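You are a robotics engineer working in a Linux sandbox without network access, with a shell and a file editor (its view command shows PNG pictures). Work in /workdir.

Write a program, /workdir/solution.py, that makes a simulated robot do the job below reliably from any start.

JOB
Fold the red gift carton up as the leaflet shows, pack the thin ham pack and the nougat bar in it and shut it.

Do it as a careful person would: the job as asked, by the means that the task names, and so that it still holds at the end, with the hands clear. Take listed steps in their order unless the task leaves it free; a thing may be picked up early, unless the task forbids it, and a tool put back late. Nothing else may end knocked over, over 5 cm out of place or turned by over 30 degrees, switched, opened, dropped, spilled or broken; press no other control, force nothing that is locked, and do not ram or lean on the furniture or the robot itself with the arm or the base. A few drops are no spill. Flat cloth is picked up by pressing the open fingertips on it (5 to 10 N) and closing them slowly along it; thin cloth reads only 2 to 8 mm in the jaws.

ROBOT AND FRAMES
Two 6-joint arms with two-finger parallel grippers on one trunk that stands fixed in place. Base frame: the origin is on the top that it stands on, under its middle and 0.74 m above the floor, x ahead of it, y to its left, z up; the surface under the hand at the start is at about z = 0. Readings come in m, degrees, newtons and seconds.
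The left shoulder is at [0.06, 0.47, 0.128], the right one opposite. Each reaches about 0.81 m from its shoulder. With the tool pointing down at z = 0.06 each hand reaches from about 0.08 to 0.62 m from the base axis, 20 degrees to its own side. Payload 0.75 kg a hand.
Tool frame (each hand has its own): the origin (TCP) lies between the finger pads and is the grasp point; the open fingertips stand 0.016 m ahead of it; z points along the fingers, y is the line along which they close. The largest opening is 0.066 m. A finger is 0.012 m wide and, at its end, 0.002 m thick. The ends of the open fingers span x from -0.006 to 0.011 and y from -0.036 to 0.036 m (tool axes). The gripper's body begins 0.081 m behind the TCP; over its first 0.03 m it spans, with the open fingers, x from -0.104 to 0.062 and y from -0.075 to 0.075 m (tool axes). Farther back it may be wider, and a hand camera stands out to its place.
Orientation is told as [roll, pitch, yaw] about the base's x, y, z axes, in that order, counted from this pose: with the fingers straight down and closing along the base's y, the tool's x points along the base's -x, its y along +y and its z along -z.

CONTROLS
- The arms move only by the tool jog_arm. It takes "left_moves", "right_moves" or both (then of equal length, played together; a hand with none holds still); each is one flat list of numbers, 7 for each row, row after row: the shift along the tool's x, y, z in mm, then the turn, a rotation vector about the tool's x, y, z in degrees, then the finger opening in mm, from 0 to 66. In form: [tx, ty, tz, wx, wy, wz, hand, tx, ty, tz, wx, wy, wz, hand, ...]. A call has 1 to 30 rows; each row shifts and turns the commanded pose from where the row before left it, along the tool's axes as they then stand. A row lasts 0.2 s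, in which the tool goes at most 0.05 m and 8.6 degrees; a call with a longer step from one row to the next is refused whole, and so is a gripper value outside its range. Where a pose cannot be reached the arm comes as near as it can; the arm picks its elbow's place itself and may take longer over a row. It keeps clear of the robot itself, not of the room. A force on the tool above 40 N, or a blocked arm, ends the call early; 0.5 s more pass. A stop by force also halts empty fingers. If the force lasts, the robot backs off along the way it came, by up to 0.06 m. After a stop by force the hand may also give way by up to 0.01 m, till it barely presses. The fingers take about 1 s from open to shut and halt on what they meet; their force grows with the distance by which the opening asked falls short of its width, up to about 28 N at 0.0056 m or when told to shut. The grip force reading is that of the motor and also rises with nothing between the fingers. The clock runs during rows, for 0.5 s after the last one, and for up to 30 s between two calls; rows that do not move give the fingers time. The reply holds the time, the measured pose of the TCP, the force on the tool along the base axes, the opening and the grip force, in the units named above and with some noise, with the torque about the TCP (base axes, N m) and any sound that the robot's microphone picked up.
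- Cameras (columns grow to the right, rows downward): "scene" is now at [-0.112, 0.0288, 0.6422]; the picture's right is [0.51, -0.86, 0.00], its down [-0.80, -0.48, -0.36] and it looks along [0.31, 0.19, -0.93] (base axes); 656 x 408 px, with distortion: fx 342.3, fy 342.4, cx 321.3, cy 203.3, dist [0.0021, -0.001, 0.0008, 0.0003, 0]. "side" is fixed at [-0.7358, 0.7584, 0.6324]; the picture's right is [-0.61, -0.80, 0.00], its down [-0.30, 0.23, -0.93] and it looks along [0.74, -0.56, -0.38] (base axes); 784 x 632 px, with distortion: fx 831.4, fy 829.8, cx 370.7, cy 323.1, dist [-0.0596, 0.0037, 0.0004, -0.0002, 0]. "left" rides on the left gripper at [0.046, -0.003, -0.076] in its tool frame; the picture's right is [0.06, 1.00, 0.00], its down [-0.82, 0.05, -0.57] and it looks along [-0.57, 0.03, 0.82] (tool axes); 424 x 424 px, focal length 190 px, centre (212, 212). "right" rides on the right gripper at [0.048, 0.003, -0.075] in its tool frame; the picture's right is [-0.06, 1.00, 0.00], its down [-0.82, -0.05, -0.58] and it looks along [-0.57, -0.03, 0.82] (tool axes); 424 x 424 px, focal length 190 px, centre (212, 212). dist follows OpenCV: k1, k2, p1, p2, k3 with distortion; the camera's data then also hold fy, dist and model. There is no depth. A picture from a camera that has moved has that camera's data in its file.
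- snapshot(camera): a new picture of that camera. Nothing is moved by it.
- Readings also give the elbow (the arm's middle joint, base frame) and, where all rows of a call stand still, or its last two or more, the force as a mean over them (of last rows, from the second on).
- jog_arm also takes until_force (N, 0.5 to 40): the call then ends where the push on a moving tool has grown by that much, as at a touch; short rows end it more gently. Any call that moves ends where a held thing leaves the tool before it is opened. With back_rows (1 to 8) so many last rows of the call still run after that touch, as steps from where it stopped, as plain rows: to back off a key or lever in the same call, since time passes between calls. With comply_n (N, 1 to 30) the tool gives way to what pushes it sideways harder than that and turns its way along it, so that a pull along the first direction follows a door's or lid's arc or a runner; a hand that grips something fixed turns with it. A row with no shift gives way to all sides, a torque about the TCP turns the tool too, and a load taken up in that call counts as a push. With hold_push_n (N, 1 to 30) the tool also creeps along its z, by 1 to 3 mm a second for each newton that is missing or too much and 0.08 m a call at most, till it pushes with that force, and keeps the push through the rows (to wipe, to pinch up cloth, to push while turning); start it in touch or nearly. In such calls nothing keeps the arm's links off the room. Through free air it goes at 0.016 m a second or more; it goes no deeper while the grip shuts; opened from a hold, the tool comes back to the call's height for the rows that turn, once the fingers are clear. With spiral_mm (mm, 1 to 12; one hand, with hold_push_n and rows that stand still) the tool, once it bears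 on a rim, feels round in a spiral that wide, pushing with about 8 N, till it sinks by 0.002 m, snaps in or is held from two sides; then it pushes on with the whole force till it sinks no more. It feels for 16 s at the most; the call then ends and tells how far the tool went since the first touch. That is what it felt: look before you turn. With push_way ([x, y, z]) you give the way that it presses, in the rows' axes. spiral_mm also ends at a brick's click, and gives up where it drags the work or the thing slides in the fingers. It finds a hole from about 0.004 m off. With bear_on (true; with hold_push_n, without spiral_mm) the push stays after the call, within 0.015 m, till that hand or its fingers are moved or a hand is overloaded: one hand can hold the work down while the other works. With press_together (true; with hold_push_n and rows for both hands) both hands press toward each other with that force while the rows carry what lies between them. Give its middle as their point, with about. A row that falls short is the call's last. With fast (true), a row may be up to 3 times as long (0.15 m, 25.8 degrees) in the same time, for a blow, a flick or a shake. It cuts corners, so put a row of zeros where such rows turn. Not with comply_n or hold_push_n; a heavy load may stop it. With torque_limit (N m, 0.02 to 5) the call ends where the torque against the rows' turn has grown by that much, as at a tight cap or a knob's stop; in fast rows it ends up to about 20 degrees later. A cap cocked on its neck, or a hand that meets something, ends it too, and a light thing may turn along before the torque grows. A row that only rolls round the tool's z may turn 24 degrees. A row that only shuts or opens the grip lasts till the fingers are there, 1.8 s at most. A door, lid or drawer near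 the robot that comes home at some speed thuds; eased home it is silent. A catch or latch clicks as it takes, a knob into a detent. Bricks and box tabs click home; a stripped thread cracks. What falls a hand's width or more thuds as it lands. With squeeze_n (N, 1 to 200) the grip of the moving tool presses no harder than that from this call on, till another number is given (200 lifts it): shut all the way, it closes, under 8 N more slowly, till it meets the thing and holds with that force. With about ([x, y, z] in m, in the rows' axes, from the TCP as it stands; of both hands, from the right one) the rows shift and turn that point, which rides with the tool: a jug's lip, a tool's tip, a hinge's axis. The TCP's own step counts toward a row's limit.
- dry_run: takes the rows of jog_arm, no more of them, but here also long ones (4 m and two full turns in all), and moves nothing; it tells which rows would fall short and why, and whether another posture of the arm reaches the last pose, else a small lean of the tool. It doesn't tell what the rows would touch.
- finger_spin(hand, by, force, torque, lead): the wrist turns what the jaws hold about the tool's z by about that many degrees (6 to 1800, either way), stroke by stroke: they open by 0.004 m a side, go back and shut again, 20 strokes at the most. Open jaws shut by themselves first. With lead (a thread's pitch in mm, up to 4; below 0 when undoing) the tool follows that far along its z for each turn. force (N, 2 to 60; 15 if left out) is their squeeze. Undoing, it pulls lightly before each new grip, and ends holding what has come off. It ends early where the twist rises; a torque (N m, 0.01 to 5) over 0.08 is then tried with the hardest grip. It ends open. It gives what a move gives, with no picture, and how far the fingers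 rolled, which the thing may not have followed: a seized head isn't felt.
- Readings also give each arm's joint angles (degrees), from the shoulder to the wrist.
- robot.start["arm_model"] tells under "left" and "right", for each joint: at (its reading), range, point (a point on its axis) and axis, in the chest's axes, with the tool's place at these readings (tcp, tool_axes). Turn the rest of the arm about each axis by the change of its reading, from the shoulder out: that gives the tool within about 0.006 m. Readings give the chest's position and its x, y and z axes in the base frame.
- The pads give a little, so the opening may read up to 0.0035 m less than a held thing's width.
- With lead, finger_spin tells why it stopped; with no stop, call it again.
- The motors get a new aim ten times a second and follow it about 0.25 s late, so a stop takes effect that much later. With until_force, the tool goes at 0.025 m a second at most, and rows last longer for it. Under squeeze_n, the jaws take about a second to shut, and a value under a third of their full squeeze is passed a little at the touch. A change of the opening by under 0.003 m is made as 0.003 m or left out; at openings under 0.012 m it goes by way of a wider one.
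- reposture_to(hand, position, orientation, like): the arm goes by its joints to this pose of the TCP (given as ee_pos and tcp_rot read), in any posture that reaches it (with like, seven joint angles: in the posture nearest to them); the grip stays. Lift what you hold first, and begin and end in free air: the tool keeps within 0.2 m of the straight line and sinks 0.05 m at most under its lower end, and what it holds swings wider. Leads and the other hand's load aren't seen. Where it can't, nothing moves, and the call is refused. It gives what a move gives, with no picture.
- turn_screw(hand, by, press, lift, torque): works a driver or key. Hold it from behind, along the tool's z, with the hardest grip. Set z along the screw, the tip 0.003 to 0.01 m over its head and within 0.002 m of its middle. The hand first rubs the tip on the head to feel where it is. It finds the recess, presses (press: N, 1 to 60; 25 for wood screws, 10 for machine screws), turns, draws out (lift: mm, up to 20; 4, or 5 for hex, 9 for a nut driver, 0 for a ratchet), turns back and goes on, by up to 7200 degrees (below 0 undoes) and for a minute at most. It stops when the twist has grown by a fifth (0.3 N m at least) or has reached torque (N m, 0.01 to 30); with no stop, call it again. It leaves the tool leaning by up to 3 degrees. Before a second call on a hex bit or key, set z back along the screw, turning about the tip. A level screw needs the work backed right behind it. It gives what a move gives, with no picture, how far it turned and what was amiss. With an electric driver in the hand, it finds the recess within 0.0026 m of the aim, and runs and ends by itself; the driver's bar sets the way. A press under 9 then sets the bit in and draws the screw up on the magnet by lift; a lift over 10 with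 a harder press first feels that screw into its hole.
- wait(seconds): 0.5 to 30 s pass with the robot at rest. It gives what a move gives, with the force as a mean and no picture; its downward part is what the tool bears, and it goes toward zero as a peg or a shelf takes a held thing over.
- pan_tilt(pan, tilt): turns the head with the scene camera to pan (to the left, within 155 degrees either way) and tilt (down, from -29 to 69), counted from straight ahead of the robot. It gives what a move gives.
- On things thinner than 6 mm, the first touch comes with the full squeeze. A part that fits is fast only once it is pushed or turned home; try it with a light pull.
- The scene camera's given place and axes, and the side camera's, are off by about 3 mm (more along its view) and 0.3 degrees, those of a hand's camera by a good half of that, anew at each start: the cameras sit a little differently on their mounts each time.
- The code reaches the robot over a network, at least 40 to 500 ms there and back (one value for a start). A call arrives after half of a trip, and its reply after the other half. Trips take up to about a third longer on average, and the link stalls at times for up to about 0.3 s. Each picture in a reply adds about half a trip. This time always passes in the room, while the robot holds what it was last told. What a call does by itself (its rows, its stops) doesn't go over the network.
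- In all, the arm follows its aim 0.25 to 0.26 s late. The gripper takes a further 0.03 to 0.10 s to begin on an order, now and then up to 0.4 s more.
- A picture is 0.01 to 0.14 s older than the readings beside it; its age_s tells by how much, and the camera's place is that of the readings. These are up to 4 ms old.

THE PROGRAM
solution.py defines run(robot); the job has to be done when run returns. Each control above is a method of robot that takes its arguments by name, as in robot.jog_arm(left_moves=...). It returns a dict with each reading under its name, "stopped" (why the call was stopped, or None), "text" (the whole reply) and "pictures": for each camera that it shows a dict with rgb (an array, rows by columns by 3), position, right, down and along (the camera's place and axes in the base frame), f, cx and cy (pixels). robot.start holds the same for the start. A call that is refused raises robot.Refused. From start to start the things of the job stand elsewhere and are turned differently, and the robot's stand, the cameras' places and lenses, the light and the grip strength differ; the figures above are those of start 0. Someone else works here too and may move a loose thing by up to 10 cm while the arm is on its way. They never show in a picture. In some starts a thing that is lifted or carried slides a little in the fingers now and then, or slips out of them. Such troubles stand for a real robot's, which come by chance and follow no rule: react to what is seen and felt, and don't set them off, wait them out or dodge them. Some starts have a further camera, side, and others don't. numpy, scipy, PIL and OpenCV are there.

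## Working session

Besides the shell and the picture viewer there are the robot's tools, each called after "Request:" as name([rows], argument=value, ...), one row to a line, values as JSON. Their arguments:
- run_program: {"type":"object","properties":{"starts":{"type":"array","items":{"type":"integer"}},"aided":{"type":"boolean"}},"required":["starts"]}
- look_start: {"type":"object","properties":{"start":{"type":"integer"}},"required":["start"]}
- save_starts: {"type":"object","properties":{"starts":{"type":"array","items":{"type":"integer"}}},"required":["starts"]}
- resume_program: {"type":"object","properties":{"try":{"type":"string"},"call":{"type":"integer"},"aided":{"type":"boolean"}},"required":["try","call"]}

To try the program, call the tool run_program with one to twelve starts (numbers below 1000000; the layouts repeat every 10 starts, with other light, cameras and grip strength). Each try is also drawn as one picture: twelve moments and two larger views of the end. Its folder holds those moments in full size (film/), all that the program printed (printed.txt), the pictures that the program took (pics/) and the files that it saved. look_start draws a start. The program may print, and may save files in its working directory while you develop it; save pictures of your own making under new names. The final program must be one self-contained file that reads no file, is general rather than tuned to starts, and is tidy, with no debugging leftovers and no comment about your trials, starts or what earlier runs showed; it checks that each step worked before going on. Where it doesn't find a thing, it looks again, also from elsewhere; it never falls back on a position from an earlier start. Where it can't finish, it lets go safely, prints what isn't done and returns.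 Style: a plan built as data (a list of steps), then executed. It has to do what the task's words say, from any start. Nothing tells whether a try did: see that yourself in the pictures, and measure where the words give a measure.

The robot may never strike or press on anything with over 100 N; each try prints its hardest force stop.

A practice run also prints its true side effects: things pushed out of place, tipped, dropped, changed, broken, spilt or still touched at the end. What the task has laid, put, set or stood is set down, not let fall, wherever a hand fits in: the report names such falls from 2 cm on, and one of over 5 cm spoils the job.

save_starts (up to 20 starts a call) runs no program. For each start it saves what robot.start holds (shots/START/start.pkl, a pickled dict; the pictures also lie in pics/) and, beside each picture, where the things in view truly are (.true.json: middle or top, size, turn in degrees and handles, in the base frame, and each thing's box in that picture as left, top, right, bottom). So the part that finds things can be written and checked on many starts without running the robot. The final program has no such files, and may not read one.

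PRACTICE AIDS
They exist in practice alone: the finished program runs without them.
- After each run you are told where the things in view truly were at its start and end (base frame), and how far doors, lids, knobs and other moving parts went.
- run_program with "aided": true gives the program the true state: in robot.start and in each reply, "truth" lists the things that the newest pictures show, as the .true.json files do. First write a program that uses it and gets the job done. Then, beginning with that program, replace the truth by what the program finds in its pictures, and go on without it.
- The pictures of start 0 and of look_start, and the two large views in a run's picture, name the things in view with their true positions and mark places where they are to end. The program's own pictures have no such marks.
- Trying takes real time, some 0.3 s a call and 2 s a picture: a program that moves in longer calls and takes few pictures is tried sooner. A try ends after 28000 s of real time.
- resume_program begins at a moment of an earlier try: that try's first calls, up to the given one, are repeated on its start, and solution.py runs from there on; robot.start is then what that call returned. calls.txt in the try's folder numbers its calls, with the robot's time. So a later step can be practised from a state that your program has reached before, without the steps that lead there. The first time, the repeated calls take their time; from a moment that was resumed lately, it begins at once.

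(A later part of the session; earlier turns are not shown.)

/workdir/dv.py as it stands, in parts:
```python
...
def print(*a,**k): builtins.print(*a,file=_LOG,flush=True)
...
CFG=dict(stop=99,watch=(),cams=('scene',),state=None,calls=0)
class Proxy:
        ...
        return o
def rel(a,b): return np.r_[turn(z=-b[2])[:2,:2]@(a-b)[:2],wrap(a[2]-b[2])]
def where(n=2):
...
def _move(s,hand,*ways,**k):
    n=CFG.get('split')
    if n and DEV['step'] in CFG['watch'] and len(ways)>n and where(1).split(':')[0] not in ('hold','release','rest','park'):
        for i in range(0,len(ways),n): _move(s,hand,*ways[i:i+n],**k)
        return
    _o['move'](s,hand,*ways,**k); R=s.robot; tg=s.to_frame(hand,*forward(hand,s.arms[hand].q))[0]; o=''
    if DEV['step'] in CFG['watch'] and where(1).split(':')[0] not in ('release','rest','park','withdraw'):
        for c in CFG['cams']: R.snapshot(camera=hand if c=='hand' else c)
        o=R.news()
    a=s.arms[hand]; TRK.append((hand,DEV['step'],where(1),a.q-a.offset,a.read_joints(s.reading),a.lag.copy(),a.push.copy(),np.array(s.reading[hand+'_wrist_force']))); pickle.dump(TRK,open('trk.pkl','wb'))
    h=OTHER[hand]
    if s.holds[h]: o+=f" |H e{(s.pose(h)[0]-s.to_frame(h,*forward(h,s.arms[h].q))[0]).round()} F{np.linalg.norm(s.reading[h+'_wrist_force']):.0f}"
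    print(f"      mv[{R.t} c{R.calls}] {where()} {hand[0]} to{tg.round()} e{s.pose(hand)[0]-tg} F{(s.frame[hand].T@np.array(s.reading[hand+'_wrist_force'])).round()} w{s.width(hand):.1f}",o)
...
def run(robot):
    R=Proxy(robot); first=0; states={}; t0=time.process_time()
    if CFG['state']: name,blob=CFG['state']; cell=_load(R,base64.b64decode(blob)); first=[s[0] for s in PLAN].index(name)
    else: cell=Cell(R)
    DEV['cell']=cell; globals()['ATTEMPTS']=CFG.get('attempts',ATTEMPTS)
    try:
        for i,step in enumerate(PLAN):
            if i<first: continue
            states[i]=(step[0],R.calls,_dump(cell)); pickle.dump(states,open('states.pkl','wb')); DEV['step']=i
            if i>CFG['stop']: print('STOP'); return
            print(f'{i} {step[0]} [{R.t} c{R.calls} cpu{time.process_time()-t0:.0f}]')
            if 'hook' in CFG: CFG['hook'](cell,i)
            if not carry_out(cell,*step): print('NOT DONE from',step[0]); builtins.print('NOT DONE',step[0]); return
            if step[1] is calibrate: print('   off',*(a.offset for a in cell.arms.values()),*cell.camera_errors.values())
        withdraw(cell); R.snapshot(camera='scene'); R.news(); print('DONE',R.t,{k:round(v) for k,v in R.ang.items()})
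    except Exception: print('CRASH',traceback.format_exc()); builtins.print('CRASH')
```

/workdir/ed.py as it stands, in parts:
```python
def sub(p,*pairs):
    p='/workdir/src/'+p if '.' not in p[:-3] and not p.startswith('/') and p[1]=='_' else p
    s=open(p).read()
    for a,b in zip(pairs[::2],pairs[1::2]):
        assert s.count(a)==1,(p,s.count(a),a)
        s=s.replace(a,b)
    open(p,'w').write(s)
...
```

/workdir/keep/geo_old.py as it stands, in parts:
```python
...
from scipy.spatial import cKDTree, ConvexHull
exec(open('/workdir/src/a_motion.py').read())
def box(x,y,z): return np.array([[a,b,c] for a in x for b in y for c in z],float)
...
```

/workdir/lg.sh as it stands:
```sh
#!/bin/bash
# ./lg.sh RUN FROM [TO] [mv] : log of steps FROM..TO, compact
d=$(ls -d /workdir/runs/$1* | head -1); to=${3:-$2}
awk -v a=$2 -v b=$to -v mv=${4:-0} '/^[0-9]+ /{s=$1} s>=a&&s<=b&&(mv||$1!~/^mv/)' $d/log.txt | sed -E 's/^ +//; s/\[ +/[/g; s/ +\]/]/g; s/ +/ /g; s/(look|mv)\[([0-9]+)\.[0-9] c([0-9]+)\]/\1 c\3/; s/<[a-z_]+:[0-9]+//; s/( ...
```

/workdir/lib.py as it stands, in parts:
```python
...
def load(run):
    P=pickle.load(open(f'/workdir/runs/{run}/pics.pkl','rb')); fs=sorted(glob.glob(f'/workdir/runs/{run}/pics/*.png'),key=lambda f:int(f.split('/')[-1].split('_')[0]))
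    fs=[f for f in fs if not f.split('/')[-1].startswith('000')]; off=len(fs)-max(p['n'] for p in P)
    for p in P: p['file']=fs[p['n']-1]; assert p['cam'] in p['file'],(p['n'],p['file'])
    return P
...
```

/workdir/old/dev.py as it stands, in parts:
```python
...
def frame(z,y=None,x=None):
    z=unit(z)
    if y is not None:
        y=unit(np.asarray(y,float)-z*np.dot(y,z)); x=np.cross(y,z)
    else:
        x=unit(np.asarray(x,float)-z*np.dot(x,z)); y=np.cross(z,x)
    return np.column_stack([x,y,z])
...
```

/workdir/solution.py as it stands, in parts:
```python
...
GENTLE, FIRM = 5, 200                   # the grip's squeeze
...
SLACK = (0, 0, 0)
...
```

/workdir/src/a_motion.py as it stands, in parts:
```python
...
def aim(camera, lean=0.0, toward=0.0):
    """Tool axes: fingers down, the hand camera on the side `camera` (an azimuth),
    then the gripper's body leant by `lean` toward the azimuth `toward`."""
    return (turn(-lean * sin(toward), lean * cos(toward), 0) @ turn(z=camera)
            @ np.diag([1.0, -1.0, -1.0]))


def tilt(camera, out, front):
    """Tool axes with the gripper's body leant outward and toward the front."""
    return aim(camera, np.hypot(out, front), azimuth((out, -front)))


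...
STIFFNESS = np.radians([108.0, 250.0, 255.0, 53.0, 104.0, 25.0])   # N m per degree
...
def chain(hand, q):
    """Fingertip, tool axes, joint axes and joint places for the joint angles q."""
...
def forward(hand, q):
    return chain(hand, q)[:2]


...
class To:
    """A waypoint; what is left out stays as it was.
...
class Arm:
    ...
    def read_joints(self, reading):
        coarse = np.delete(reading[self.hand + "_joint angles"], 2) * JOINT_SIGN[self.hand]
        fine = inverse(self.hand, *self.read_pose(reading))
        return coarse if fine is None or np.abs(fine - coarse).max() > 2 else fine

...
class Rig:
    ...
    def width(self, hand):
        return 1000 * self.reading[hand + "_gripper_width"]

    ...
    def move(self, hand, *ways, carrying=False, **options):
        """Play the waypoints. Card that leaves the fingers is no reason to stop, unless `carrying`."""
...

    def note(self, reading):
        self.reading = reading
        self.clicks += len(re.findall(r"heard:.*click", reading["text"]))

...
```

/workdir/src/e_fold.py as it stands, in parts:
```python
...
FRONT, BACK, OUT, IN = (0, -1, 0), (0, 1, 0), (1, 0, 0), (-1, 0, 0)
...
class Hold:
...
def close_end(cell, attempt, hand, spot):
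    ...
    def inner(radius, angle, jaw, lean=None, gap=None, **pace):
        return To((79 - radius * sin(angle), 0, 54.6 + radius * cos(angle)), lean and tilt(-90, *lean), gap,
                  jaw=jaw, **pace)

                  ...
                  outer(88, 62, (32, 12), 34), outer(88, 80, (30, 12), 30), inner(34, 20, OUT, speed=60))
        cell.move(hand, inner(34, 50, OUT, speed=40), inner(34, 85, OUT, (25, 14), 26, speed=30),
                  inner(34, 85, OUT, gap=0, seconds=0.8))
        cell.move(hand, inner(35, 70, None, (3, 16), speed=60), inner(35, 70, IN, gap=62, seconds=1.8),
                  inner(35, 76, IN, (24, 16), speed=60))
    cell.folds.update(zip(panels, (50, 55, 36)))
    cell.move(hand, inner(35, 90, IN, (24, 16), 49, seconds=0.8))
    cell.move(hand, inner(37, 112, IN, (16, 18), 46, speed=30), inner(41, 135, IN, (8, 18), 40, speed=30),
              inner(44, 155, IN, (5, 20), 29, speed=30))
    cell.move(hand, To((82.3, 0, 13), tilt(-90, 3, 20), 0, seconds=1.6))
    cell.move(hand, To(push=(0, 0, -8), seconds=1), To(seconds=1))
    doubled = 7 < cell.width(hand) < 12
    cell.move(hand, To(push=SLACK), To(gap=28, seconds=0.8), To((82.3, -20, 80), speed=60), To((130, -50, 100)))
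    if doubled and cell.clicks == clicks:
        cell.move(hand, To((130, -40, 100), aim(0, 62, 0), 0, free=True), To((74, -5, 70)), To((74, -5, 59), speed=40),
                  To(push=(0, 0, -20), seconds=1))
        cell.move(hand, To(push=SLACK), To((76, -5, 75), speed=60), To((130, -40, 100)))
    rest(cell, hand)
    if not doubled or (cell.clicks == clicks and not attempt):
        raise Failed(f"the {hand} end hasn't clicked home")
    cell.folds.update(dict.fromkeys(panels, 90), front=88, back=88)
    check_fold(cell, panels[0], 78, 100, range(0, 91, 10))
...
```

View /workdir/v/m.png

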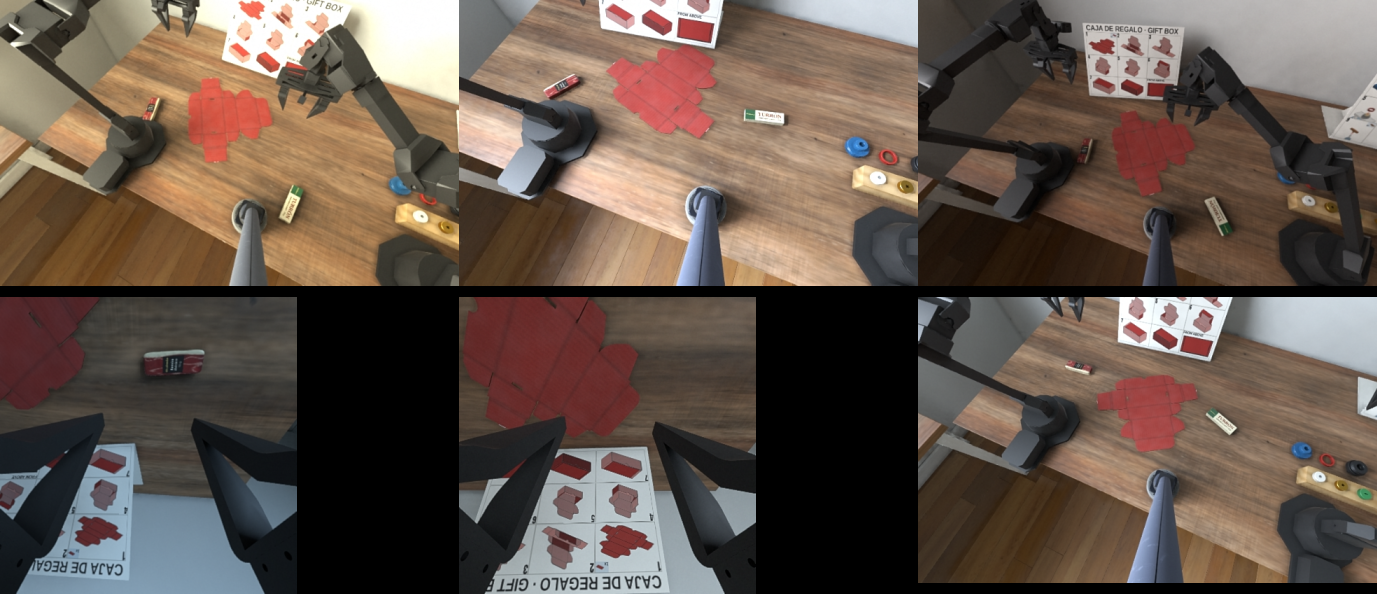

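```bash
cd /workdir && for s in 30 34 37 39 33; do echo "=== $s"; W=200 ./lg.sh 054_start$s 7 12 | grep -v "^look.*hold:10[89]" | grep -E "Attempt|click|check_fold|^1[0-9] |=" | sed -E 's/look c[0-9]+ //; s/n[0-9]+\///' | cut -c1-150; done
```

```text
=== 30
raise_front_wall:1158 err[-1.1 -0.8 0.5] 0.95 ~B:10 F=19
check_fold:1108 err[-1.2 -2.1 0.7] 0.96 ~B:11 ~F:82 F=84 Lfe=-2 Lo=0 Rfe=-2 Ro=0
check_fold:1108 err[-1.8 -1.7 0.1] 0.94 ~B:81 ~lid:11 B=81 lid=10 moved[2 -0 0]
check_fold:1108 err[-0.9 -1.6 0.1] 0.99 ~B:82 ~lid:8 ~Rbe:91 Rbe=91
10 fold the right front ear in [526.2 c198 cpu17]
check_fold:1108 err[-1 -1.5 0.1] 0.98 ~B:82 ~lid:8 ~Rfe:89 F=80 Rfe=89
11 lift the right end flap [544.8 c206 cpu17]
check_fold:1108 err[-1.3 -2.2 0.1] 0.98 ~B:81 ~lid:9 ~Rt:19 Rt=3 Ri=20 moved[0 2 0]
12 close the right end [563.5 c214 cpu17]
Attempt 1 to close the right end failed: the right end hasn't clicked home.
!! 674.8 jog_arm close_end:1269 heard: click 
check_fold:1108 err[-2.1 -0.7 1.1] 0.86 ~B:89 ~lid:10 ~Ro:88 F=88 B=88 Ro=90 Rt=94 Ri=85
=== 34
raise_front_wall:1158 err[-3.4 5.6 0.6] 0.94 ~B:10 F=20
check_fold:1108 err[-3.6 4.4 0.7] 0.92 ~B:11 ~F:63 F=85 Lfe=-8 Lo=0 Rfe=-8 Ro=0
check_fold:1108 err[-3.5 5.2 0.4] 0.91 ~B:80 ~lid:11 F=84 B=80 lid=11 Lt=2
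check_fold:1108 err[-4 4 0.4] 0.91 ~B:80 ~lid:9 ~Rbe:91 Rbe=88
10 fold the right front ear in [689.2 c237 cpu17]
check_fold:1108 err[-4 4.3 0.4] 0.93 ~B:81 ~lid:9 ~Rfe:89 F=81 Rfe=90
11 lift the right end flap [707.7 c245 cpu17]
check_fold:1108 err[-4.1 4.6 0.4] 0.93 ~B:81 ~lid:8 ~Rt:18 Rt=2 Ri=19
12 close the right end [726.3 c253 cpu17]
Attempt 1 to close the right end failed: the right end hasn't clicked home.
check_fold:1108 err[-3.9 5.5 0.6] 0.76 ~B:83 ~lid:8 ~Ro:50 Rfe=88 Rt=49
Attempt 2 to close the right end failed: the right outer wall stands at 50 degrees.
!! 897.3 jog_arm close_end:1269 heard: click 
check_fold:1108 err[-4.1 5 0.6] 0.84 ~B:89 ~lid:9 ~Ro:88 F=88 B=88 Rfe=89 Rbe=91 Ro=89 Rt=89 Ri=90
=== 37
raise_front_wall:1158 err[3.7 4.2 -0.9] 0.82 ~B:10 F=21
check_fold:1108 err[3.6 3 -0.7] 0.93 ~B:11 ~F:81 F=85 Lfe=-7 Lo=0 Rfe=-7 Ro=0
check_fold:1108 err[3.6 3.3 -1.3] 0.93 ~B:81 ~lid:11 B=81 lid=10 moved[2 -0.1 0]
check_fold:1108 err[3.2 3.3 -1.2] 0.94 ~B:81 ~lid:8 ~Rbe:85 Rbe=87
10 fold the right front ear in [548.8 c205 cpu18]
check_fold:1108 err[3.5 3.5 -1.2] 0.94 ~B:81 ~lid:8 ~Rfe:89 F=82 Rfe=91
11 lift the right end flap [567.7 c213 cpu18]
check_fold:1108 err[3.5 3.8 -1.1] 0.95 ~B:81 ~lid:8 ~Rt:19 Rt=4 Ri=18
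12 close the right end [586.4 c221 cpu18]
hold:1101 err[3.5 3.4 -1.2] 0.87 ~B:81 ~lid:8 B=80 moved[2.1 1.9 0]
Attempt 1 to close the right end failed: the right end hasn't clicked home.
check_fold:1108 err[2.8 4.6 -0.4] 0.75 ~B:82 ~lid:8 ~Ro:50 Rfe=89 Rbe=89 Ro=88 Rt=49 Ri=57
Attempt 2 to close the right end failed: the right outer wall stands at 50 degrees.
!! 758.6 jog_arm close_end:1269 heard: click 
check_fold:1108 err[3.4 3.8 -0.4] 0.84 ~B:89 ~lid:9 ~Ro:88 F=88 B=88 Rbe=89 Ro=90 Rt=95 Ri=84
=== 39
raise_front_wall:1158 err[5.7 4.3 -0.7] 0.95 ~B:9 F=19
check_fold:1108 err[5.4 3.8 -0.7] 0.93 ~B:10 ~F:82 F=85 Lfe=-7 Lo=0 Rfe=-7 Ro=0
check_fold:1108 err[5.8 3.4 -0.2] 0.93 ~B:80 ~lid:11 F=83 B=81 lid=11 moved[4 -0.1 -1]
check_fold:1108 err[6.3 3.2 -1] 0.96 ~B:82 ~lid:9 ~Rbe:90 Rbe=90
10 fold the right front ear in [733.4 c237 cpu18]
check_fold:1108 err[6.3 3.3 -1] 0.96 ~B:82 ~lid:8 ~Rfe:89 Rfe=92
11 lift the right end flap [753.9 c245 cpu18]
check_fold:1108 err[6.2 3.4 -1] 0.96 ~B:82 ~lid:8 ~Rt:20 Rt=5 Ri=17
12 close the right end [774.7 c253 cpu18]
Attempt 1 to close the right end failed: the right end hasn't clicked home.
!! 896.2 jog_arm close_end:1269 heard: click 
check_fold:1108 err[5.3 3.7 -0.9] 0.86 ~B:88 ~lid:11 ~Ro:88 F=88 B=88 Rbe=89 Ro=90 Rt=94 Ri=85 moved[2 -0 0]
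=== 33
raise_front_wall:1158 err[-0.4 -3.7 -0.7] 0.90 ~B:10 F=21
check_fold:1108 err[-0.1 -4.7 -0.4] 0.94 ~B:11 ~F:63 F=85 Lfe=-8 Lo=0 Rfe=-8 Ro=0
check_fold:1108 err[0.2 -4.8 -0.2] 0.89 ~B:80 ~lid:12 B=81 lid=10 moved[2 -1 -1]
check_fold:1108 err[0.5 -4.3 -0] 0.92 ~B:81 ~lid:8 ~Rbe:88 Rbe=88
10 fold the right front ear in [558.1 c200 cpu16]
check_fold:1108 err[-0.4 -5.1 -0] 0.95 ~B:81 ~lid:8 ~Rfe:89 F=82 Rfe=89
11 lift the right end flap [577.0 c208 cpu16]
check_fold:1108 err[0.7 -4.8 -0] 0.94 ~B:81 ~lid:9 ~Rt:19 Rt=8 Ri=12
12 close the right end [595.9 c216 cpu16]
!! 648.4 jog_arm close_end:1269 heard: click 
check_fold:1108 err[-0.2 -3.7 -0.2] 0.81 ~B:88 ~lid:10 ~Ro:88 F=88 B=88 Ro=90 Rt=94 Ri=86
```

```bash
cd /workdir && W=150 ./lg.sh 054_start37 12 12 1 | grep -v -E "release|rest:|park|withdraw"; echo; W=150 ./lg.sh 054_start33 12 12 1 | grep -v -E "release|rest:|park|withdraw"
```

```text
12 close the right end [586.4 c221 cpu18]
c223 hold:1086 l to[110 -30 100] e[1 -0.8 -1.9] F[-3 3 -0] w0.0 
look c224 hold:1088 err[3.8 3.6 -1.1] n261/0.92 ~B:80 ~lid:8 
c225 hold:1094 l to[74 -0 3] e[-1.1 -2 4.6] F[3 -1 8] w0.0 
c226 hold:1098 l to[74 0 3] e[-0.1 -1.8 4.1] F[3 -1 28] w0.0 
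look c227 hold:1101 err[3.5 3.4 -1.2] n215/0.87 ~B:81 ~lid:8 B=80 moved[2.1 1.9 0]
c228 close_end:1252 r to[165 -0 20] e[-1.1 -0.6 0.3] F[2 -2 0] w51.0 |H e[0 -2 3] F28
c229 close_end:1254 r to[54 -1 94] e[0.4 1 -0.5] F[4 -1 0] w31.7 |H e[0 -2 3] F28
c230 close_end:1256 r to[45 0 58] e[-1.4 0.6 2.7] F[-5 1 1] w0.0 |H e[0 -2 3] F28
c231 close_end:1258 r to[73 2 51] e[-1.3 -0.3 0.9] F[-3 1 -1] w61.9 |H e[0 -2 3] F29
c232 close_end:1261 r to[66 1 45] e[-1.4 0.8 2.2] F[4 -3 2] w48.8 |H e[0 -2 3] F27
c233 close_end:1262 r to[75 0 13] e[3.6 5.2 2.1] F[5 1 7] w27.4 |H e[0 -2 3] F27
c234 close_end:1264 r to[82 -0 13] e[-0 5 2.4] F[-0 2 5] w9.0 |H e[0 -2 3] F27
c235 close_end:1265 r to[82 -0 13] e[0.1 4.6 2.3] F[-1 3 10] w9.0 |H e[0 -2 3] F27
c236 close_end:1267 r to[130 -50 100] e[0.8 0.6 -1] F[-3 1 -0] w28.2 |H e[-0 -2 3] F28
c238 close_end:1269 r to[74 -5 59] e[-0.5 -3 2] F[1 0 24] w0.0 |H e[-0 -2 3] F26
c239 close_end:1271 r to[130 -40 100] e[0.7 -1.5 -1.2] F[-3 2 -1] w0.0 |H e[-0 -2 3] F29
Attempt 1 to close the right end failed: the right end hasn't clicked home.
c246 hold:1086 l to[110 -30 100] e[0.5 -1.2 -0] F[-1 1 0] w0.0 
look c247 hold:1088 err[3.7 4.3 -1.2] n232/0.89 ~B:81 ~lid:9 Ro=51 Rt=45 Ri=63
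c248 hold:1094 l to[74 -0 3] e[0 -2 4.1] F[2 -1 7] w0.0 
c249 hold:1098 l to[74 0 3] e[0.7 -1.7 3.2] F[5 -1 25] w0.0 
look c250 hold:1101 err[3.4 3.7 -1.1] n190/0.84 ~B:82 ~lid:9 moved[2 -0.1 0]
c252 close_end:1248 r to[62 -2 57] e[0.3 -0.6 -1.3] F[4 -2 0] w63.0 |H e[1 -2 3] F24
c253 close_end:1261 r to[66 1 45] e[0.6 0.4 -1] F[5 -2 1] w49.0 |H e[1 -2 3] F25
c254 close_end:1262 r to[75 0 13] e[5.1 2 -1.5] F[4 -0 2] w28.6 |H e[1 -2 3] F25
c255 close_end:1264 r to[82 -0 13] e[-0.3 0.4 -0.7] F[-1 1 1] w8.6 |H e[0 -2 3] F23
c256 close_end:1265 r to[82 -0 13] e[-0.2 0.2 -1] F[1 3 7] w8.6 |H e[0 -2 3] F25
c257 close_end:1267 r to[130 -50 100] e[-1.1 -0.2 -0.9] F[-3 2 -1] w28.0 |H e[0 -2 3] F25
c259 close_end:1269 r to[74 -5 59] e[-0.8 -2.5 0] F[-2 1 21] w0.0 |H e[0 -2 3] F23
c260 close_end:1271 r to[130 -40 100] e[-1.5 1.1 -1.8] F[-2 2 -1] w0.0 |H e[0 -2 3] F25
look c263 check_fold:1108 err[2.8 4.6 -0.4] n172/0.75 ~B:82 ~lid:8 ~Ro:50 Rfe=89 Rbe=89 Ro=88 Rt=49 Ri=57
Attempt 2 to close the right end failed: the right outer wall stands at 50 degrees.
c269 hold:1086 l to[110 -30 100] e[0.7 -1.6 0.5] F[-1 1 1] w0.0 
look c270 hold:1088 err[3.4 4.3 -0.3] n212/0.82 ~B:82 ~lid:8 Rbe=87 Ro=51
c271 hold:1094 l to[74 0 3] e[-1.4 -1.7 4.7] F[5 -2 10] w0.0 
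c272 hold:1098 l to[74 -0 3] e[-0.1 -1.4 3.2] F[2 -0 26] w0.0 
look c273 hold:1101 err[3.2 4.3 -1.1] n169/0.76 ~B:82 ~lid:8 moved[3 -0.1 0]
c275 close_end:1248 r to[62 -2 57] e[0.1 -0.7 -0.8] F[4 -1 0] w62.7 |H e[-0 -1 3] F27
c276 close_end:1261 r to[66 1 45] e[-0.2 0.7 -0.7] F[3 -1 0] w49.6 |H e[-0 -1 3] F27
c277 close_end:1262 r to[75 0 13] e[4.1 4.5 0.3] F[5 -0 4] w29.4 |H e[-0 -1 3] F28
c278 close_end:1264 r to[82 0 13] e[-0.4 2.1 -0.2] F[-1 3 2] w8.6 |H e[-0 -2 3] F25
c279 close_end:1265 r to[82 0 13] e[-0.3 1.7 -0.3] F[0 1 6] w8.6 |H e[-1 -2 3] F27
c280 close_end:1267 r to[130 -50 100] e[0.1 0.1 0.9] F[-3 2 0] w28.0 |H e[-0 -2 3] F27
!! 758.6 jog_arm close_end:1269 heard: click 
c282 close_end:1269 r to[74 -5 59] e[-1.2 -2.7 -0.2] F[-1 1 22] w0.0 |H e[-1 -2 3] F25
c283 close_end:1271 r to[130 -40 100] e[-1 0.3 -0.7] F[-2 2 -1] w0.0 |H e[-1 -2 3] F26
look c286 check_fold:1108 err[3.4 3.8 -0.4] n170/0.84 ~B:89 ~lid:9 ~Ro:88 F=88 B=88 Rbe=89 Ro=90 Rt=95 Ri=84

12 close the right end [595.9 c216 cpu16]
c218 hold:1086 l to[110 -30 100] e[1.1 -0.8 -0.7] F[-2 3 -1] w0.0 
look c219 hold:1088 err[0.4 -4.8 -0] n260/0.91 ~B:80 ~lid:9 
c220 hold:1094 l to[74 -0 3] e[-0.8 -2 3.4] F[2 -0 10] w0.0 
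c221 hold:1098 l to[74 -0 3] e[-0.5 -2 2.5] F[4 -1 27] w0.0 
look c222 hold:1101 err[-0.2 -4.9 0] n218/0.84 ~B:80 ~lid:9 moved[2 2 0]
c223 close_end:1252 r to[165 -0 20] e[2.5 0.7 -1.5] F[2 -3 1] w50.7 |H e[-1 -2 3] F25
c224 close_end:1254 r to[54 -1 94] e[3.6 2.1 -1.4] F[4 -1 0] w30.0 |H e[-0 -2 2] F26
c225 close_end:1256 r to[45 0 58] e[1.3 2.1 2.1] F[-3 2 0] w0.0 |H e[-0 -2 2] F27
c226 close_end:1258 r to[73 2 51] e[2 0.6 1.2] F[-3 2 -0] w62.4 |H e[-0 -2 2] F28
c227 close_end:1261 r to[66 1 45] e[1.4 2 0.5] F[4 -2 2] w49.5 |H e[-0 -2 2] F26
c228 close_end:1262 r to[75 0 13] e[3.9 5.9 3] F[4 -1 4] w29.4 |H e[-0 -2 2] F27
c229 close_end:1264 r to[82 -0 13] e[0.2 5.7 2.8] F[-2 3 1] w8.7 |H e[-0 -2 2] F27
c230 close_end:1265 r to[82 -0 13] e[0.3 5.2 2.7] F[-3 3 10] w8.7 |H e[-1 -2 2] F26
c231 close_end:1267 r to[130 -50 100] e[3.4 2.7 0.5] F[-3 1 0] w27.6 |H e[-1 -2 2] F27
!! 648.4 jog_arm close_end:1269 heard: click 
c233 close_end:1269 r to[74 -5 59] e[0.5 -4.8 0.3] F[-3 -1 21] w0.0 |H e[-0 -2 2] F25
c234 close_end:1271 r to[130 -40 100] e[2.6 1 -1.1] F[-1 3 -2] w0.0 |H e[-1 -2 2] F27
look c237 check_fold:1108 err[-0.2 -3.7 -0.2] n170/0.81 ~B:88 ~lid:10 ~Ro:88 F=88 B=88 Ro=90 Rt=94 Ri=86
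```

```bash
cd /workdir && W=150 ./lg.sh 054_start35 17 17 1 | grep -v -E "release|rest:|park|withdraw|hold:10(86|94)" | sed 's/ |H.*//' ; echo; W=150 ./lg.sh 054_start34 17 17 1 | grep -v -E "release|rest:|park|withdraw|hold:10(86|94)" | sed 's/ |H.*//' | head -16; for s in 30 31 33 34 35 36 37 38 39; do echo -n "$s "; grep -E "close_end:126[45]" runs/054_start$s/log.txt | grep "close_end:1265" | sed -E 's/.*(\] [lr]|[0-9] [lr]) to.* e(\[[^]]*\]) F(\[[^]]*\]) (w[0-9.]+) .*\|H.*/\2\4/' | tr -s ' ' | tr '\n' ' '; echo; done
```

```text
17 close the left end [806.5 c297 cpu23]
look c300 hold:1088 err[3.4 2.7 -0.5] n246/0.96 ~B:90 ~lid:-7 Lo=0 Lt=14
c302 hold:1098 r to[75 -5 59] e[-1.6 -1.4 0.2] F[6 -1 23] w0.0 
look c303 hold:1101 err[3.3 3 -0.2] n241/0.99 ~B:90 ~lid:-8 tuck=-0 Rt=95 Ri=86 moved[3 -0.3 0]
c304 close_end:1252 l to[165 -0 20] e[0.7 -1.4 0.8] F[3 -1 0] w51.0
c305 close_end:1254 l to[54 -1 94] e[1.3 -0.2 -0.7] F[5 -1 -0] w31.5
c306 close_end:1256 l to[45 -0 58] e[-1.2 -0.4 4.9] F[-4 2 0] w0.0
c307 close_end:1258 l to[73 2 51] e[-1.3 -1 3.7] F[-4 -0 0] w62.0
c308 close_end:1261 l to[66 1 45] e[-0.4 0.3 4.3] F[4 -1 2] w49.7
!! 840.3 jog_arm close_end:1262 stopped in row 8 (left hand): the held thing left the tool
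c312 close_end:1262 l to[75 0 13] e[1.3 10.4 8.2] F[8 0 8] w29.5
c313 close_end:1264 l to[82 0 13] e[-3.1 10.6 8.4] F[2 1 5] w18.5
c314 close_end:1265 l to[82 0 13] e[-2.6 10.5 8] F[3 2 13] w17.4
c315 close_end:1267 l to[130 -50 100] e[-0.3 1.8 -1.8] F[-2 0 -0] w28.3
Attempt 1 to close the left end failed: the left end hasn't clicked home.
look c324 hold:1088 err[3.5 3.4 -0.5] n205/0.95 ~B:91 ~lid:-5 lid=-3 Lbe=89 Lo=52 Lt=56 Li=55
c326 hold:1098 r to[75 -5 59] e[-0.7 -4.9 0.4] F[7 -3 21] w0.0 
look c327 hold:1101 err[3.2 2.7 -0.1] n208/0.97 ~B:91 ~lid:-5 moved[2.1 0.8 -1]
c329 close_end:1248 l to[62 -2 57] e[1 0.5 -2.2] F[4 -2 1] w64.4
c330 close_end:1261 l to[66 1 45] e[1.5 1.4 -1.2] F[3 -0 0] w48.9
c331 close_end:1262 l to[75 0 13] e[2.2 13.2 6.2] F[7 -0 6] w29.3
c332 close_end:1264 l to[82 -0 13] e[1.3 13.2 4.8] F[3 3 4] w9.0
c333 close_end:1265 l to[82 -0 13] e[1.4 13 4.8] F[4 3 12] w8.8
c334 close_end:1267 l to[130 -50 100] e[0.5 2.5 -0.8] F[-3 1 -1] w27.9
c336 close_end:1269 l to[74 -5 59] e[-0.8 -5.4 2.6] F[4 -3 27] w0.0
c337 close_end:1271 l to[130 -40 100] e[-2.1 0.6 -3] F[-2 1 -2] w0.0
look c340 check_fold:1108 err[3.1 2.9 -0.8] n188/0.87 ~B:91 ~lid:-4 ~Lo:52 Lo=86 Lt=55 Li=64 Rfe=91 moved[-0.9 2.1 -1]
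Attempt 2 to close the left end failed: the left outer wall stands at 52 degrees.
look c347 hold:1088 err[3 3 -0.6] n195/0.87 ~B:90 ~lid:-4 Lo=52 Rfe=89
c349 hold:1098 r to[75 -5 59] e[-2 -3.4 0.5] F[3 0 22] w0.0 
look c350 hold:1101 err[2.7 2.6 -0.4] n188/0.87 ~B:90 ~lid:-3 
c352 close_end:1248 l to[62 -2 57] e[1.6 0.4 -1.7] F[5 -2 1] w62.9
c353 close_end:1261 l to[66 1 45] e[1.8 1.5 -1.5] F[5 -1 0] w49.1
c354 close_end:1262 l to[75 0 13] e[3.3 11.5 4.8] F[10 -0 6] w28.8
c355 close_end:1264 l to[82 0 13] e[0.5 9.6 2.6] F[2 2 4] w8.8
c356 close_end:1265 l to[82 0 13] e[0.5 9.2 2.7] F[2 2 8] w8.8
c357 close_end:1267 l to[130 -50 100] e[-0.7 0.2 -0.8] F[-3 2 0] w27.9
!! 990.5 jog_arm close_end:1269 heard: click 
c359 close_end:1269 l to[74 -5 59] e[-0.6 -2 0.5] F[-0 -1 23] w0.0
c360 close_end:1271 l to[130 -40 100] e[-0.2 -0.3 -0.8] F[-1 2 -3] w0.0
look c363 check_fold:1108 err[3.1 3.2 -0.9] n190/0.97 ~B:91 ~lid:-4 ~Lo:87 Lo=90 Lt=95 Li=84

17 close the left end [1006.4 c358 cpu21]
look c361 hold:1088 err[-3.5 5.3 0.5] n236/0.95 ~B:90 ~lid:-11 Lo=0 Lt=14
c363 hold:1098 r to[75 -5 59] e[-1.8 -3.6 -0.1] F[9 -2 26] w0.0 
look c364 hold:1101 err[-3.2 5.8 0.8] n228/0.94 ~B:89 ~lid:-11 tuck=-1 Rt=94 Ri=86
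c365 close_end:1252 l to[165 0 20] e[0.5 2.3 0.4] F[3 -2 1] w49.3
c366 close_end:1254 l to[54 -1 94] e[1.9 3 0.1] F[5 -1 0] w31.2
c367 close_end:1256 l to[45 0 58] e[-0.7 3.8 1.3] F[-5 2 1] w0.0
c368 close_end:1258 l to[73 2 51] e[-0.3 2.6 0] F[-4 1 -1] w62.2
c369 close_end:1261 l to[66 1 45] e[-0.5 3.6 1.4] F[4 0 2] w49.0
c370 close_end:1262 l to[75 0 13] e[2.5 12.1 7.1] F[8 -1 6] w29.5
c371 close_end:1264 l to[82 -0 13] e[-4.6 12.7 7.6] F[-3 4 4] w20.5
c372 close_end:1265 l to[82 -0 13] e[-4.1 12.6 7.6] F[-3 5 11] w20.0
c373 close_end:1267 l to[130 -50 100] e[0.3 4.1 -1] F[-4 1 -0] w28.5
Attempt 1 to close the left end failed: the left end hasn't clicked home.
look c382 hold:1088 err[-3.7 5.3 0.9] n199/0.97 ~B:89 ~lid:-11 Lfe=89 Lbe=89 Lo=51 Lt=54 Li=40 moved[-0.1 -2 1]
c384 hold:1098 r to[75 -5 59] e[-2.2 -3 0] F[6 -1 22] w0.0 
30 [1.1 6.1 5. ]w8.6 [0.1 1.5 1. ]w8.6 [0.1 1.7 0.8]w8.6 
31 [-0.1 2.4 5.7]w8.8 [1.2 1.7 1. ]w8.5 
33 [0.3 5.2 2.7]w8.7 [ 2.2 2.8 -0.1]w9.0 
34 [1. 7.5 3.3]w8.8 [-0. 1. -0.2]w9.0 [ 0.5 3. -2.3]w8.5 [-4.1 12.6 7.6]w20.0 [ 0.7 12.4 5.1]w8.8 
35 [-0.1 1.8 -0.9]w8.4 [-2.6 10.5 8. ]w17.4 [ 1.4 13. 4.8]w8.8 [0.5 9.2 2.7]w8.8 
36 [0.9 5.2 1.5]w8.8 [1.9 3.4 1.1]w8.5 
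37 [0.1 4.6 2.3]w9.0 [-0.2 0.2 -1. ]w8.6 [-0.3 1.7 -0.3]w8.6 [1.8 6.1 6.4]w8.6 
38 [0.9 4.8 2.1]w8.8 [1. 2. 2.5]w8.6 
39 [-0.4 7. 4.1]w8.6 [-0.3 3.5 0.8]w8.8 [1.6 5.2 3.6]w8.8 
```

```bash
cd /workdir
cat > dev.sh <<'E'
#!/bin/bash
# ./dev.sh ["stop=5,watch=(7,)"] [RUN:STEP ...] : build solution.py with the dev aids (and resume states)
cd /workdir; cat src/*.py dv.py > solution.py; echo "CFG.update($1)" >> solution.py
[ -f extra.py ] && cat extra.py >> solution.py
shift
[ -n "$1" ] && python - "$@" <<'PY'
import sys,glob,pickle,base64
S=[]
for a in sys.argv[1:]:
    run,step=a.split(':'); d=glob.glob(f'runs/{run}')or glob.glob(f'runs/{run}*'); assert len(d)==1,d
    name,calls,blob=pickle.load(open(d[0]+'/states.pkl','rb'))[int(step)]
    S.append((pickle.loads(blob)['reading']['time_s'],name,calls,base64.b64encode(blob))); print('resume',d[0][5:],'call',calls,name,S[-1][0])
open('solution.py','a').write(f"CFG.update(states={S!r})\n")
PY
python -c "compile(open('solution.py').read(),'s','exec')"
E
python - <<'E'
from ed import *
import re
s=open('/workdir/dv.py').read()
s=s.replace("""    R=Proxy(robot); first=0;""","""    if CFG.get('states'): _,name,calls,blob=min(CFG['states'],key=lambda s:abs(s[0]+.5-robot.start['time_s'])); CFG.update(state=(name,blob),calls=calls)
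    R=Proxy(robot); first=0;""")
s=s.replace("if i>CFG['stop']:","if i>CFG['stop'] or i>=first+CFG.get('steps',99):")
s=s.replace("if n and DEV['step'] in CFG['watch']","if n and watched()").replace("if DEV['step'] in CFG['watch'] and where","if watched() and where")
s=s.replace("def rel(a,b)","def watched(): return DEV['step'] in CFG['watch'] and DEV.get('on',True)\ndef rel(a,b)")
open('/workdir/dv.py','w').write(s)
E
cat ed.py
python - <<'E'
import os; os.chdir('/workdir')
from ed import *
sub('e_fold.py',"""              inner(44, 155, IN, (5, 20), 29, speed=30))
    cell.move(hand, To((82.3, 0, 13), tilt(-90, 3, 20), 0, seconds=1.6))
    cell.move(hand, To(push=(0, 0, -8), seconds=1), To(seconds=1))
    doubled = 7 < cell.width(hand) < 12
    cell.move(hand, To(push=SLACK), To(gap=28, seconds=0.8), To((82.3, -20, 80), speed=60), To((130, -50, 100)))
""","""              inner(44, 155, IN, (5, 20), 29, push=(-2, 0, -3), speed=30))
    cell.make_up(hand)
    cell.move(hand, To((82.3, 0, 16), tilt(-90, 3, 20), 0, SLACK, seconds=1.6))
    cell.move(hand, To(seconds=0.4), squeeze_n=10)
    cell.move(hand, To((82.3, 0, 7), push=(0, 0, -16), seconds=1.6), To(seconds=0.6))
    doubled = 7 < cell.width(hand) < 12
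    cell.move(hand, To(push=SLACK), To(gap=28, seconds=0.8), squeeze_n=FIRM)
    cell.move(hand, To((82.3, -20, 80), speed=60), To((130, -50, 100)))
""")
sub('a_motion.py',"""    def note(self, reading):""","""    def make_up(self, hand):
        \"\"\"Push harder by what it takes to bring a hand that is held back to its aim.\"\"\"
        arm = self.arms[hand]
        _, _, joint_axes, places = chain(hand, arm.q)
        tip, reached = forward(hand, arm.q)[0], forward(hand, arm.read_joints(self.reading) + arm.offset)[0]
        levers = np.radians(np.cross(joint_axes, tip - places))
        softness = levers.T @ (np.degrees(levers) / 1000 / STIFFNESS[:, None])
        extra = np.clip(np.linalg.solve(softness, tip - reached), -8, 8)
        self.move(hand, To(push=self.frame[hand].T @ (arm.push + extra), seconds=0.6))

    def note(self, reading):""")
E
./dev.sh "steps=1,watch=(12,17),cams=('side','scene'),attempts=1" 054_start37:12 054_start35:17 054_start34:17 054_start39:12
```

```text
def sub(p,*pairs):
    p='/workdir/src/'+p if '.' not in p[:-3] and not p.startswith('/') and p[1]=='_' else p
    s=open(p).read()
    for a,b in zip(pairs[::2],pairs[1::2]):
        assert s.count(a)==1,(p,s.count(a),a)
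        s=s.replace(a,b)
    open(p,'w').write(s)
def between(p,a,b,new):
    p='/workdir/src/'+p if p[1]=='_' else p
    s=open(p).read(); i=s.index(a); j=s.index(b,i) if b else len(s); open(p,'w').write(s[:i]+new+s[j:])
resume 054_start37 call 221 close the right end 586.4
resume 054_start35 call 297 close the left end 806.5
resume 054_start34 call 358 close the left end 1006.4
resume 054_start39 call 253 close the right end 774.7
```

Request:
resume_program(try="054_start37", call=221, aided=true)

```text
start 37: the program ran to its end; ended at 647 s after 51 calls; force stops 0; side effects: gift is still touched; picture: runs/058_start37/film.png
truly, at the start (base frame, m): red gift carton middle [0.333, 0.192, 0.002], turned -67.0 degrees; thin ham pack middle [0.123, 0.2, 0.009], turned -159.0 degrees; red gift carton inside top [0.336, 0.194, 0.003], turned -67.0 degrees; nougat bar middle [0.215, -0.08, 0.008], turned 19.0 degrees; barrel lid middle [0.31, -0.405, 0.014], turned -90.0 degrees; sealing ring middle [0.31, -0.49, 0.005], turned -90.0 degrees; nozzle holder middle [0.312, -0.572, 0.016], turned -80.0 degrees; red gift carton left back ear middle [0.355, 0.312, 0.002], turned to 0.0 degrees (shut 90.0, open 0.0); red gift carton left inner wall middle [0.265, 0.35, 0.002], turned to -0.0 degrees (shut 90.0, open 0.0); red gift carton left lid wing middle [0.423, 0.332, 0.002], turned to 0.0 degrees (shut 90.0, open 0.0); red gift carton left wall top middle [0.276, 0.323, 0.002], turned to -0.0 degrees (shut 90.0, open 0.0); red gift carton left outer wall middle [0.288, 0.295, 0.002], turned to -0.0 degrees (shut 90.0, open 0.0); nozzle block middle [0.215, -0.532, 0.027], turned -90.0 degrees; red gift carton back wall middle [0.397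, 0.22, 0.002], turned to -0.0 degrees (shut 90.0, open 0.0); red gift carton left front ear middle [0.23, 0.258, 0.002], turned to -0.0 degrees (shut 90.0, open 0.0); red gift carton lid middle [0.46, 0.247, 0.002], turned to -0.0 degrees (shut 90.0, open 0.0)
truly, at the end (base frame, m): red gift carton middle [0.303, -0.008, 0.002], turned -88.0 degrees; thin ham pack middle [0.082, 0.257, 0.009], turned -89.0 degrees; red gift carton inside top [0.307, -0.007, 0.003], turned -88.0 degrees; nougat bar middle [0.091, -0.258, 0.008], turned 91.0 degrees; red gift carton left outer wall middle [0.299, 0.105, 0.002], turned to 1.0 degrees (shut 90.0, open 0.0); red gift carton left front ear middle [0.253, 0.092, 0.026], turned to -6.7 degrees (shut 90.0, open 0.0); red gift carton left back ear middle [0.344, 0.095, 0.026], turned to -1.0 degrees (shut 90.0, open 0.0); red gift carton left wall top middle [0.299, 0.135, 0.003], turned to 0.1 degrees (shut 90.0, open 0.0); red gift carton left inner wall middle [0.298, 0.164, 0.003], turned to -0.0 degrees (shut 90.0, open 0.0); red gift carton left lid wing middle [0.341, 0.087, 0.096], turned to -0.0 degrees (shut 90.0, open 0.0); red gift carton front wall middle [0.259, -0.009, 0.028], turned to 88.4 degrees (shut 90.0, open 0.0); red gift carton back wall middle [0.347, -0.006, 0.028], turned to 88.3 degrees (shut 90.0, open 0.0); red gift carton lid middle [0.344, -0.006, 0.096], turned to 7.3 degrees (shut 90.0, open 0.0); red gift carton right lid wing middle [0.346, -0.1, 0.096], turned to -0.0 degrees (shut 90.0, open 0.0); red gift carton right wall top middle [0.305, -0.09, 0.055], turned to 80.0 degrees (shut 90.0, open 0.0); red gift carton right inner wall middle [0.305, -0.086, 0.03], turned to 99.1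 degrees (shut 90.0, open 0.0)
truly, parts that move: red gift carton left back ear turns from 90 (shut) to 0 (open) degrees: 0 at the start, -4.4 to 0.2 on the way, -1 at the end; red gift carton left inner wall turns from 90 (shut) to 0 (open) degrees: -0 at the start, -0 to -0 on the way, -0 at the end; red gift carton left lid wing turns from 90 (shut) to 0 (open) degrees: 0 at the start, 0 to 0.2 on the way, -0 at the end; red gift carton left wall top turns from 90 (shut) to 0 (open) degrees: -0 at the start, -0 to 1.1 on the way, 0.1 at the end; red gift carton left outer wall turns from 90 (shut) to 0 (open) degrees: -0 at the start, -0.2 to 3.3 on the way, 1 at the end; red gift carton back wall turns from 90 (shut) to 0 (open) degrees: -0 at the start, -0 to 88.3 on the way, 88.3 at the end; red gift carton left front ear turns from 90 (shut) to 0 (open) degrees: -0 at the start, -19.3 to -0 on the way, -6.7 at the end; red gift carton lid turns from 90 (shut) to 0 (open) degrees: -0 at the start, -0 to 22.7 on the way, 7.3 at the end
```

Request:
resume_program(try="054_start35", call=297, aided=true)

```text
start 35: the program ran to its end; ended at 879 s after 54 calls; force stops 0; side effects: gift right roll is still touched; picture: runs/059_start35/film.png
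truly, at the start (base frame, m): red gift carton middle [0.352, 0.146, 0.002], turned -37.0 degrees; thin ham pack middle [0.128, 0.218, 0.009], turned 68.0 degrees; red gift carton inside top [0.355, 0.149, 0.003], turned -37.0 degrees; nougat bar middle [0.291, -0.198, 0.008], turned 113.0 degrees; red gift carton front wall middle [0.31, 0.09, 0.002], turned to 0.0 degrees (shut 90.0, open 0.0); red gift carton right front ear middle [0.391, 0.03, 0.002], turned to -0.0 degrees (shut 90.0, open 0.0); red gift carton left back ear middle [0.314, 0.261, 0.002], turned to 0.0 degrees (shut 90.0, open 0.0); red gift carton left front ear middle [0.231, 0.153, 0.002], turned to -0.0 degrees (shut 90.0, open 0.0); red gift carton right outer wall middle [0.442, 0.077, 0.002], turned to -0.0 degrees (shut 90.0, open 0.0); red gift carton back wall middle [0.395, 0.201, 0.002], turned to -0.0 degrees (shut 90.0, open 0.0); red gift carton left lid wing middle [0.363, 0.312, 0.002], turned to 0.0 degrees (shut 90.0, open 0.0); red gift carton left outer wall middle [0.263, 0.214, 0.002], turned to -0.0 degrees (shut 90.0, open 0.0); red gift carton right wall top middle [0.465, 0.059, 0.002], turned to -0.0 degrees (shut 90.0, open 0.0); red gift carton left wall top middle [0.24, 0.232, 0.002], turned to -0.0 degrees (shut 90.0, open 0.0); red gift carton lid middle [0.437, 0.255, 0.002], turned to -0.0 degrees (shut 90.0, open 0.0); red gift carton right inner wall middle [0.488, 0.041, 0.002], turned to -0.0 degrees (shut 90.0, open 0.0)
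truly, at the end (base frame, m): red gift carton middle [0.318, 0.002, 0.002], turned -86.0 degrees; thin ham pack middle [0.087, 0.253, 0.009], turned 91.0 degrees; red gift carton inside top [0.322, 0.002, 0.003], turned -86.0 degrees; nougat bar middle [0.091, -0.257, 0.008], turned 91.0 degrees; red gift carton right wall top middle [0.323, -0.08, 0.054], turned to 94.9 degrees (shut 90.0, open 0.0); red gift carton right outer wall middle [0.323, -0.083, 0.028], turned to 90.1 degrees (shut 90.0, open 0.0); red gift carton right inner wall middle [0.323, -0.077, 0.028], turned to 85.0 degrees (shut 90.0, open 0.0); red gift carton right front ear middle [0.298, -0.082, 0.026], turned to 90.1 degrees (shut 90.0, open 0.0); red gift carton right back ear middle [0.348, -0.079, 0.026], turned to 89.5 degrees (shut 90.0, open 0.0); red gift carton right lid wing middle [0.371, -0.088, 0.096], turned to -0.1 degrees (shut 90.0, open 0.0); red gift carton front wall middle [0.274, -0.001, 0.028], turned to 90.0 degrees (shut 90.0, open 0.0); red gift carton lid middle [0.365, 0.005, 0.096], turned to -4.4 degrees (shut 90.0, open 0.0); red gift carton back wall middle [0.361, 0.005, 0.028], turned to 89.8 degrees (shut 90.0, open 0.0); red gift carton tuck flap middle [0.37, 0.006, 0.161], turned to -0.2 degrees (shut 90.0, open 0.0); red gift carton left wall top middle [0.312, 0.085, 0.055], turned to 82.0 degrees (shut 90.0, open 0.0); red gift carton left lid wing middle [0.359, 0.098, 0.096], turned to -0.1 degrees (shut 90.0, open 0.0)
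truly, parts that move: red gift carton front wall turns from 90 (shut) to 0 (open) degrees: 0 at the start, 0 to 145.9 on the way, 90 at the end; red gift carton right front ear turns from 90 (shut) to 0 (open) degrees: -0 at the start, -27 to 159.4 on the way, 90.1 at the end; red gift carton left back ear turns from 90 (shut) to 0 (open) degrees: 0 at the start, -4.2 to 157.7 on the way, 89.3 at the end; red gift carton left front ear turns from 90 (shut) to 0 (open) degrees: -0 at the start, -27 to 156.9 on the way, 89.3 at the end; red gift carton right outer wall turns from 90 (shut) to 0 (open) degrees: -0 at the start, -0 to 90.6 on the way, 90.1 at the end; red gift carton back wall turns from 90 (shut) to 0 (open) degrees: -0 at the start, -0 to 89.8 on the way, 89.8 at the end; red gift carton left lid wing turns from 90 (shut) to 0 (open) degrees: 0 at the start, -0.1 to 0.2 on the way, -0.1 at the end; red gift carton left outer wall turns from 90 (shut) to 0 (open) degrees: -0 at the start, -0.2 to 90.5 on the way, 89.5 at the end
```

```bash
cd /workdir; for r in $(ls runs | tail -2); do echo $r; W=170 ./lg.sh $r 12 17 1 | grep -v -E "release|rest:|park|withdraw|hold:1" | sed -E 's/ \|H e\[[^]]*\] F[0-9]+//'; done
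```

```text
058_start37
12 close the right end [586.9 c221 cpu0]
c236 close_end:1262 r to[165 0 20] e[-0.2 -0.1 -0.1] F[2 -3 -0] w51.0
c239 close_end:1264 r to[54 -1 94] e[1.3 0.8 -0.9] F[4 -2 -0] w31.7 Rbe=89 Ro=89 Rt=10 Ri=28
c242 close_end:1266 r to[45 -0 58] e[-1 0.6 1.8] F[-4 2 0] w0.0 Ro=87 Rt=56 Ri=40
c245 close_end:1268 r to[73 2 51] e[-0.5 -0.1 1] F[-3 1 0] w61.9 Rbe=87 Ro=82 Ri=37
c248 close_end:1271 r to[66 1 45] e[-0.3 1.8 3] F[3 -1 3] w49.0 Rbe=89 Ro=89 Rt=59
c251 close_end:1272 r to[75 0 13] e[2.8 5.1 0.3] F[3 1 5] w29.1 Rt=87 Ri=74
c254 make_up:333 r to[75 0 13] e[1.5 2 -0.8] F[4 2 4] w29.1
c257 close_end:1275 r to[82 -0 16] e[-0.1 0.8 -2.1] F[-2 2 -6] w8.6 Lo=2 Rt=71 Ri=110
c260 close_end:1276 r to[82 -0 16] e[-0.2 0.6 -1.2] F[-3 2 -4] w9.1
c263 close_end:1277 r to[82 -0 7] e[0.2 0.8 1.6] F[2 -2 20] w9.1 Rt=80 Ri=100
!! 633.8 jog_arm close_end:1279 heard: click 
c266 close_end:1279 r to[82 -0 7] e[2.4 0.9 -2.1] F[2 0 3] w28.2 F=88
c269 close_end:1280 r to[130 -50 100] e[-0.5 -1.4 -1.1] F[-4 2 -1] w28.2 B=88
look c272 check_fold:1118 err[3 3.9 -1] n168/0.84 ~B:89 ~lid:7 ~Ro:89 lid=7
STOP
059_start35
17 close the left end [807.1 c297 cpu0]
c312 close_end:1262 l to[165 -0 20] e[0.8 -0.9 0.8] F[3 -2 0] w51.0
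c315 close_end:1264 l to[54 -1 94] e[1.2 -0.3 0.3] F[4 -1 -1] w31.5 Lo=90 Lt=25 Li=11
c318 close_end:1266 l to[45 -0 58] e[-1.4 -0.2 4.9] F[-5 3 0] w0.0 Lo=86 Lt=77 Li=14
c321 close_end:1268 l to[73 2 51] e[-1.6 -0.6 3.5] F[-3 2 0] w62.0 Lo=84 Lt=75 Li=12
c324 close_end:1271 l to[66 1 45] e[0.3 0.1 3.6] F[5 -2 3] w49.7 Lo=90 Lt=79
!! 846.5 jog_arm close_end:1272 stopped in row 8 (left hand): the held thing left the tool
c330 close_end:1272 l to[75 0 13] e[1.9 11.3 6.3] F[10 0 10] w29.3 Lt=99 Li=55
c333 make_up:333 l to[75 0 13] e[0.5 6.3 0.9] F[7 3 7] w29.3 Lbe=89 Li=59
c336 close_end:1275 l to[82 0 16] e[1.7 3.2 -2.8] F[-2 2 -4] w8.8 Lt=70 Li=110
c339 close_end:1276 l to[82 0 16] e[1.6 2.6 -1.4] F[1 0 -4] w9.2 tilt=2
!! 860.9 jog_arm close_end:1277 heard: click 
c342 close_end:1277 l to[82 -0 7] e[2 3.2 0.5] F[5 -1 20] w9.4 Lt=82 Li=99
c345 close_end:1279 l to[82 -0 7] e[3.8 3.3 -1.9] F[2 -0 4] w28.0 Li=97
c348 close_end:1280 l to[130 -50 100] e[1.4 -0.3 -0.9] F[-3 1 0] w28.1 lid=-4
look c351 check_fold:1118 err[2.7 2.5 -0.9] n186/0.98 ~B:90 ~lid:-5 ~Lo:88 
STOP
```

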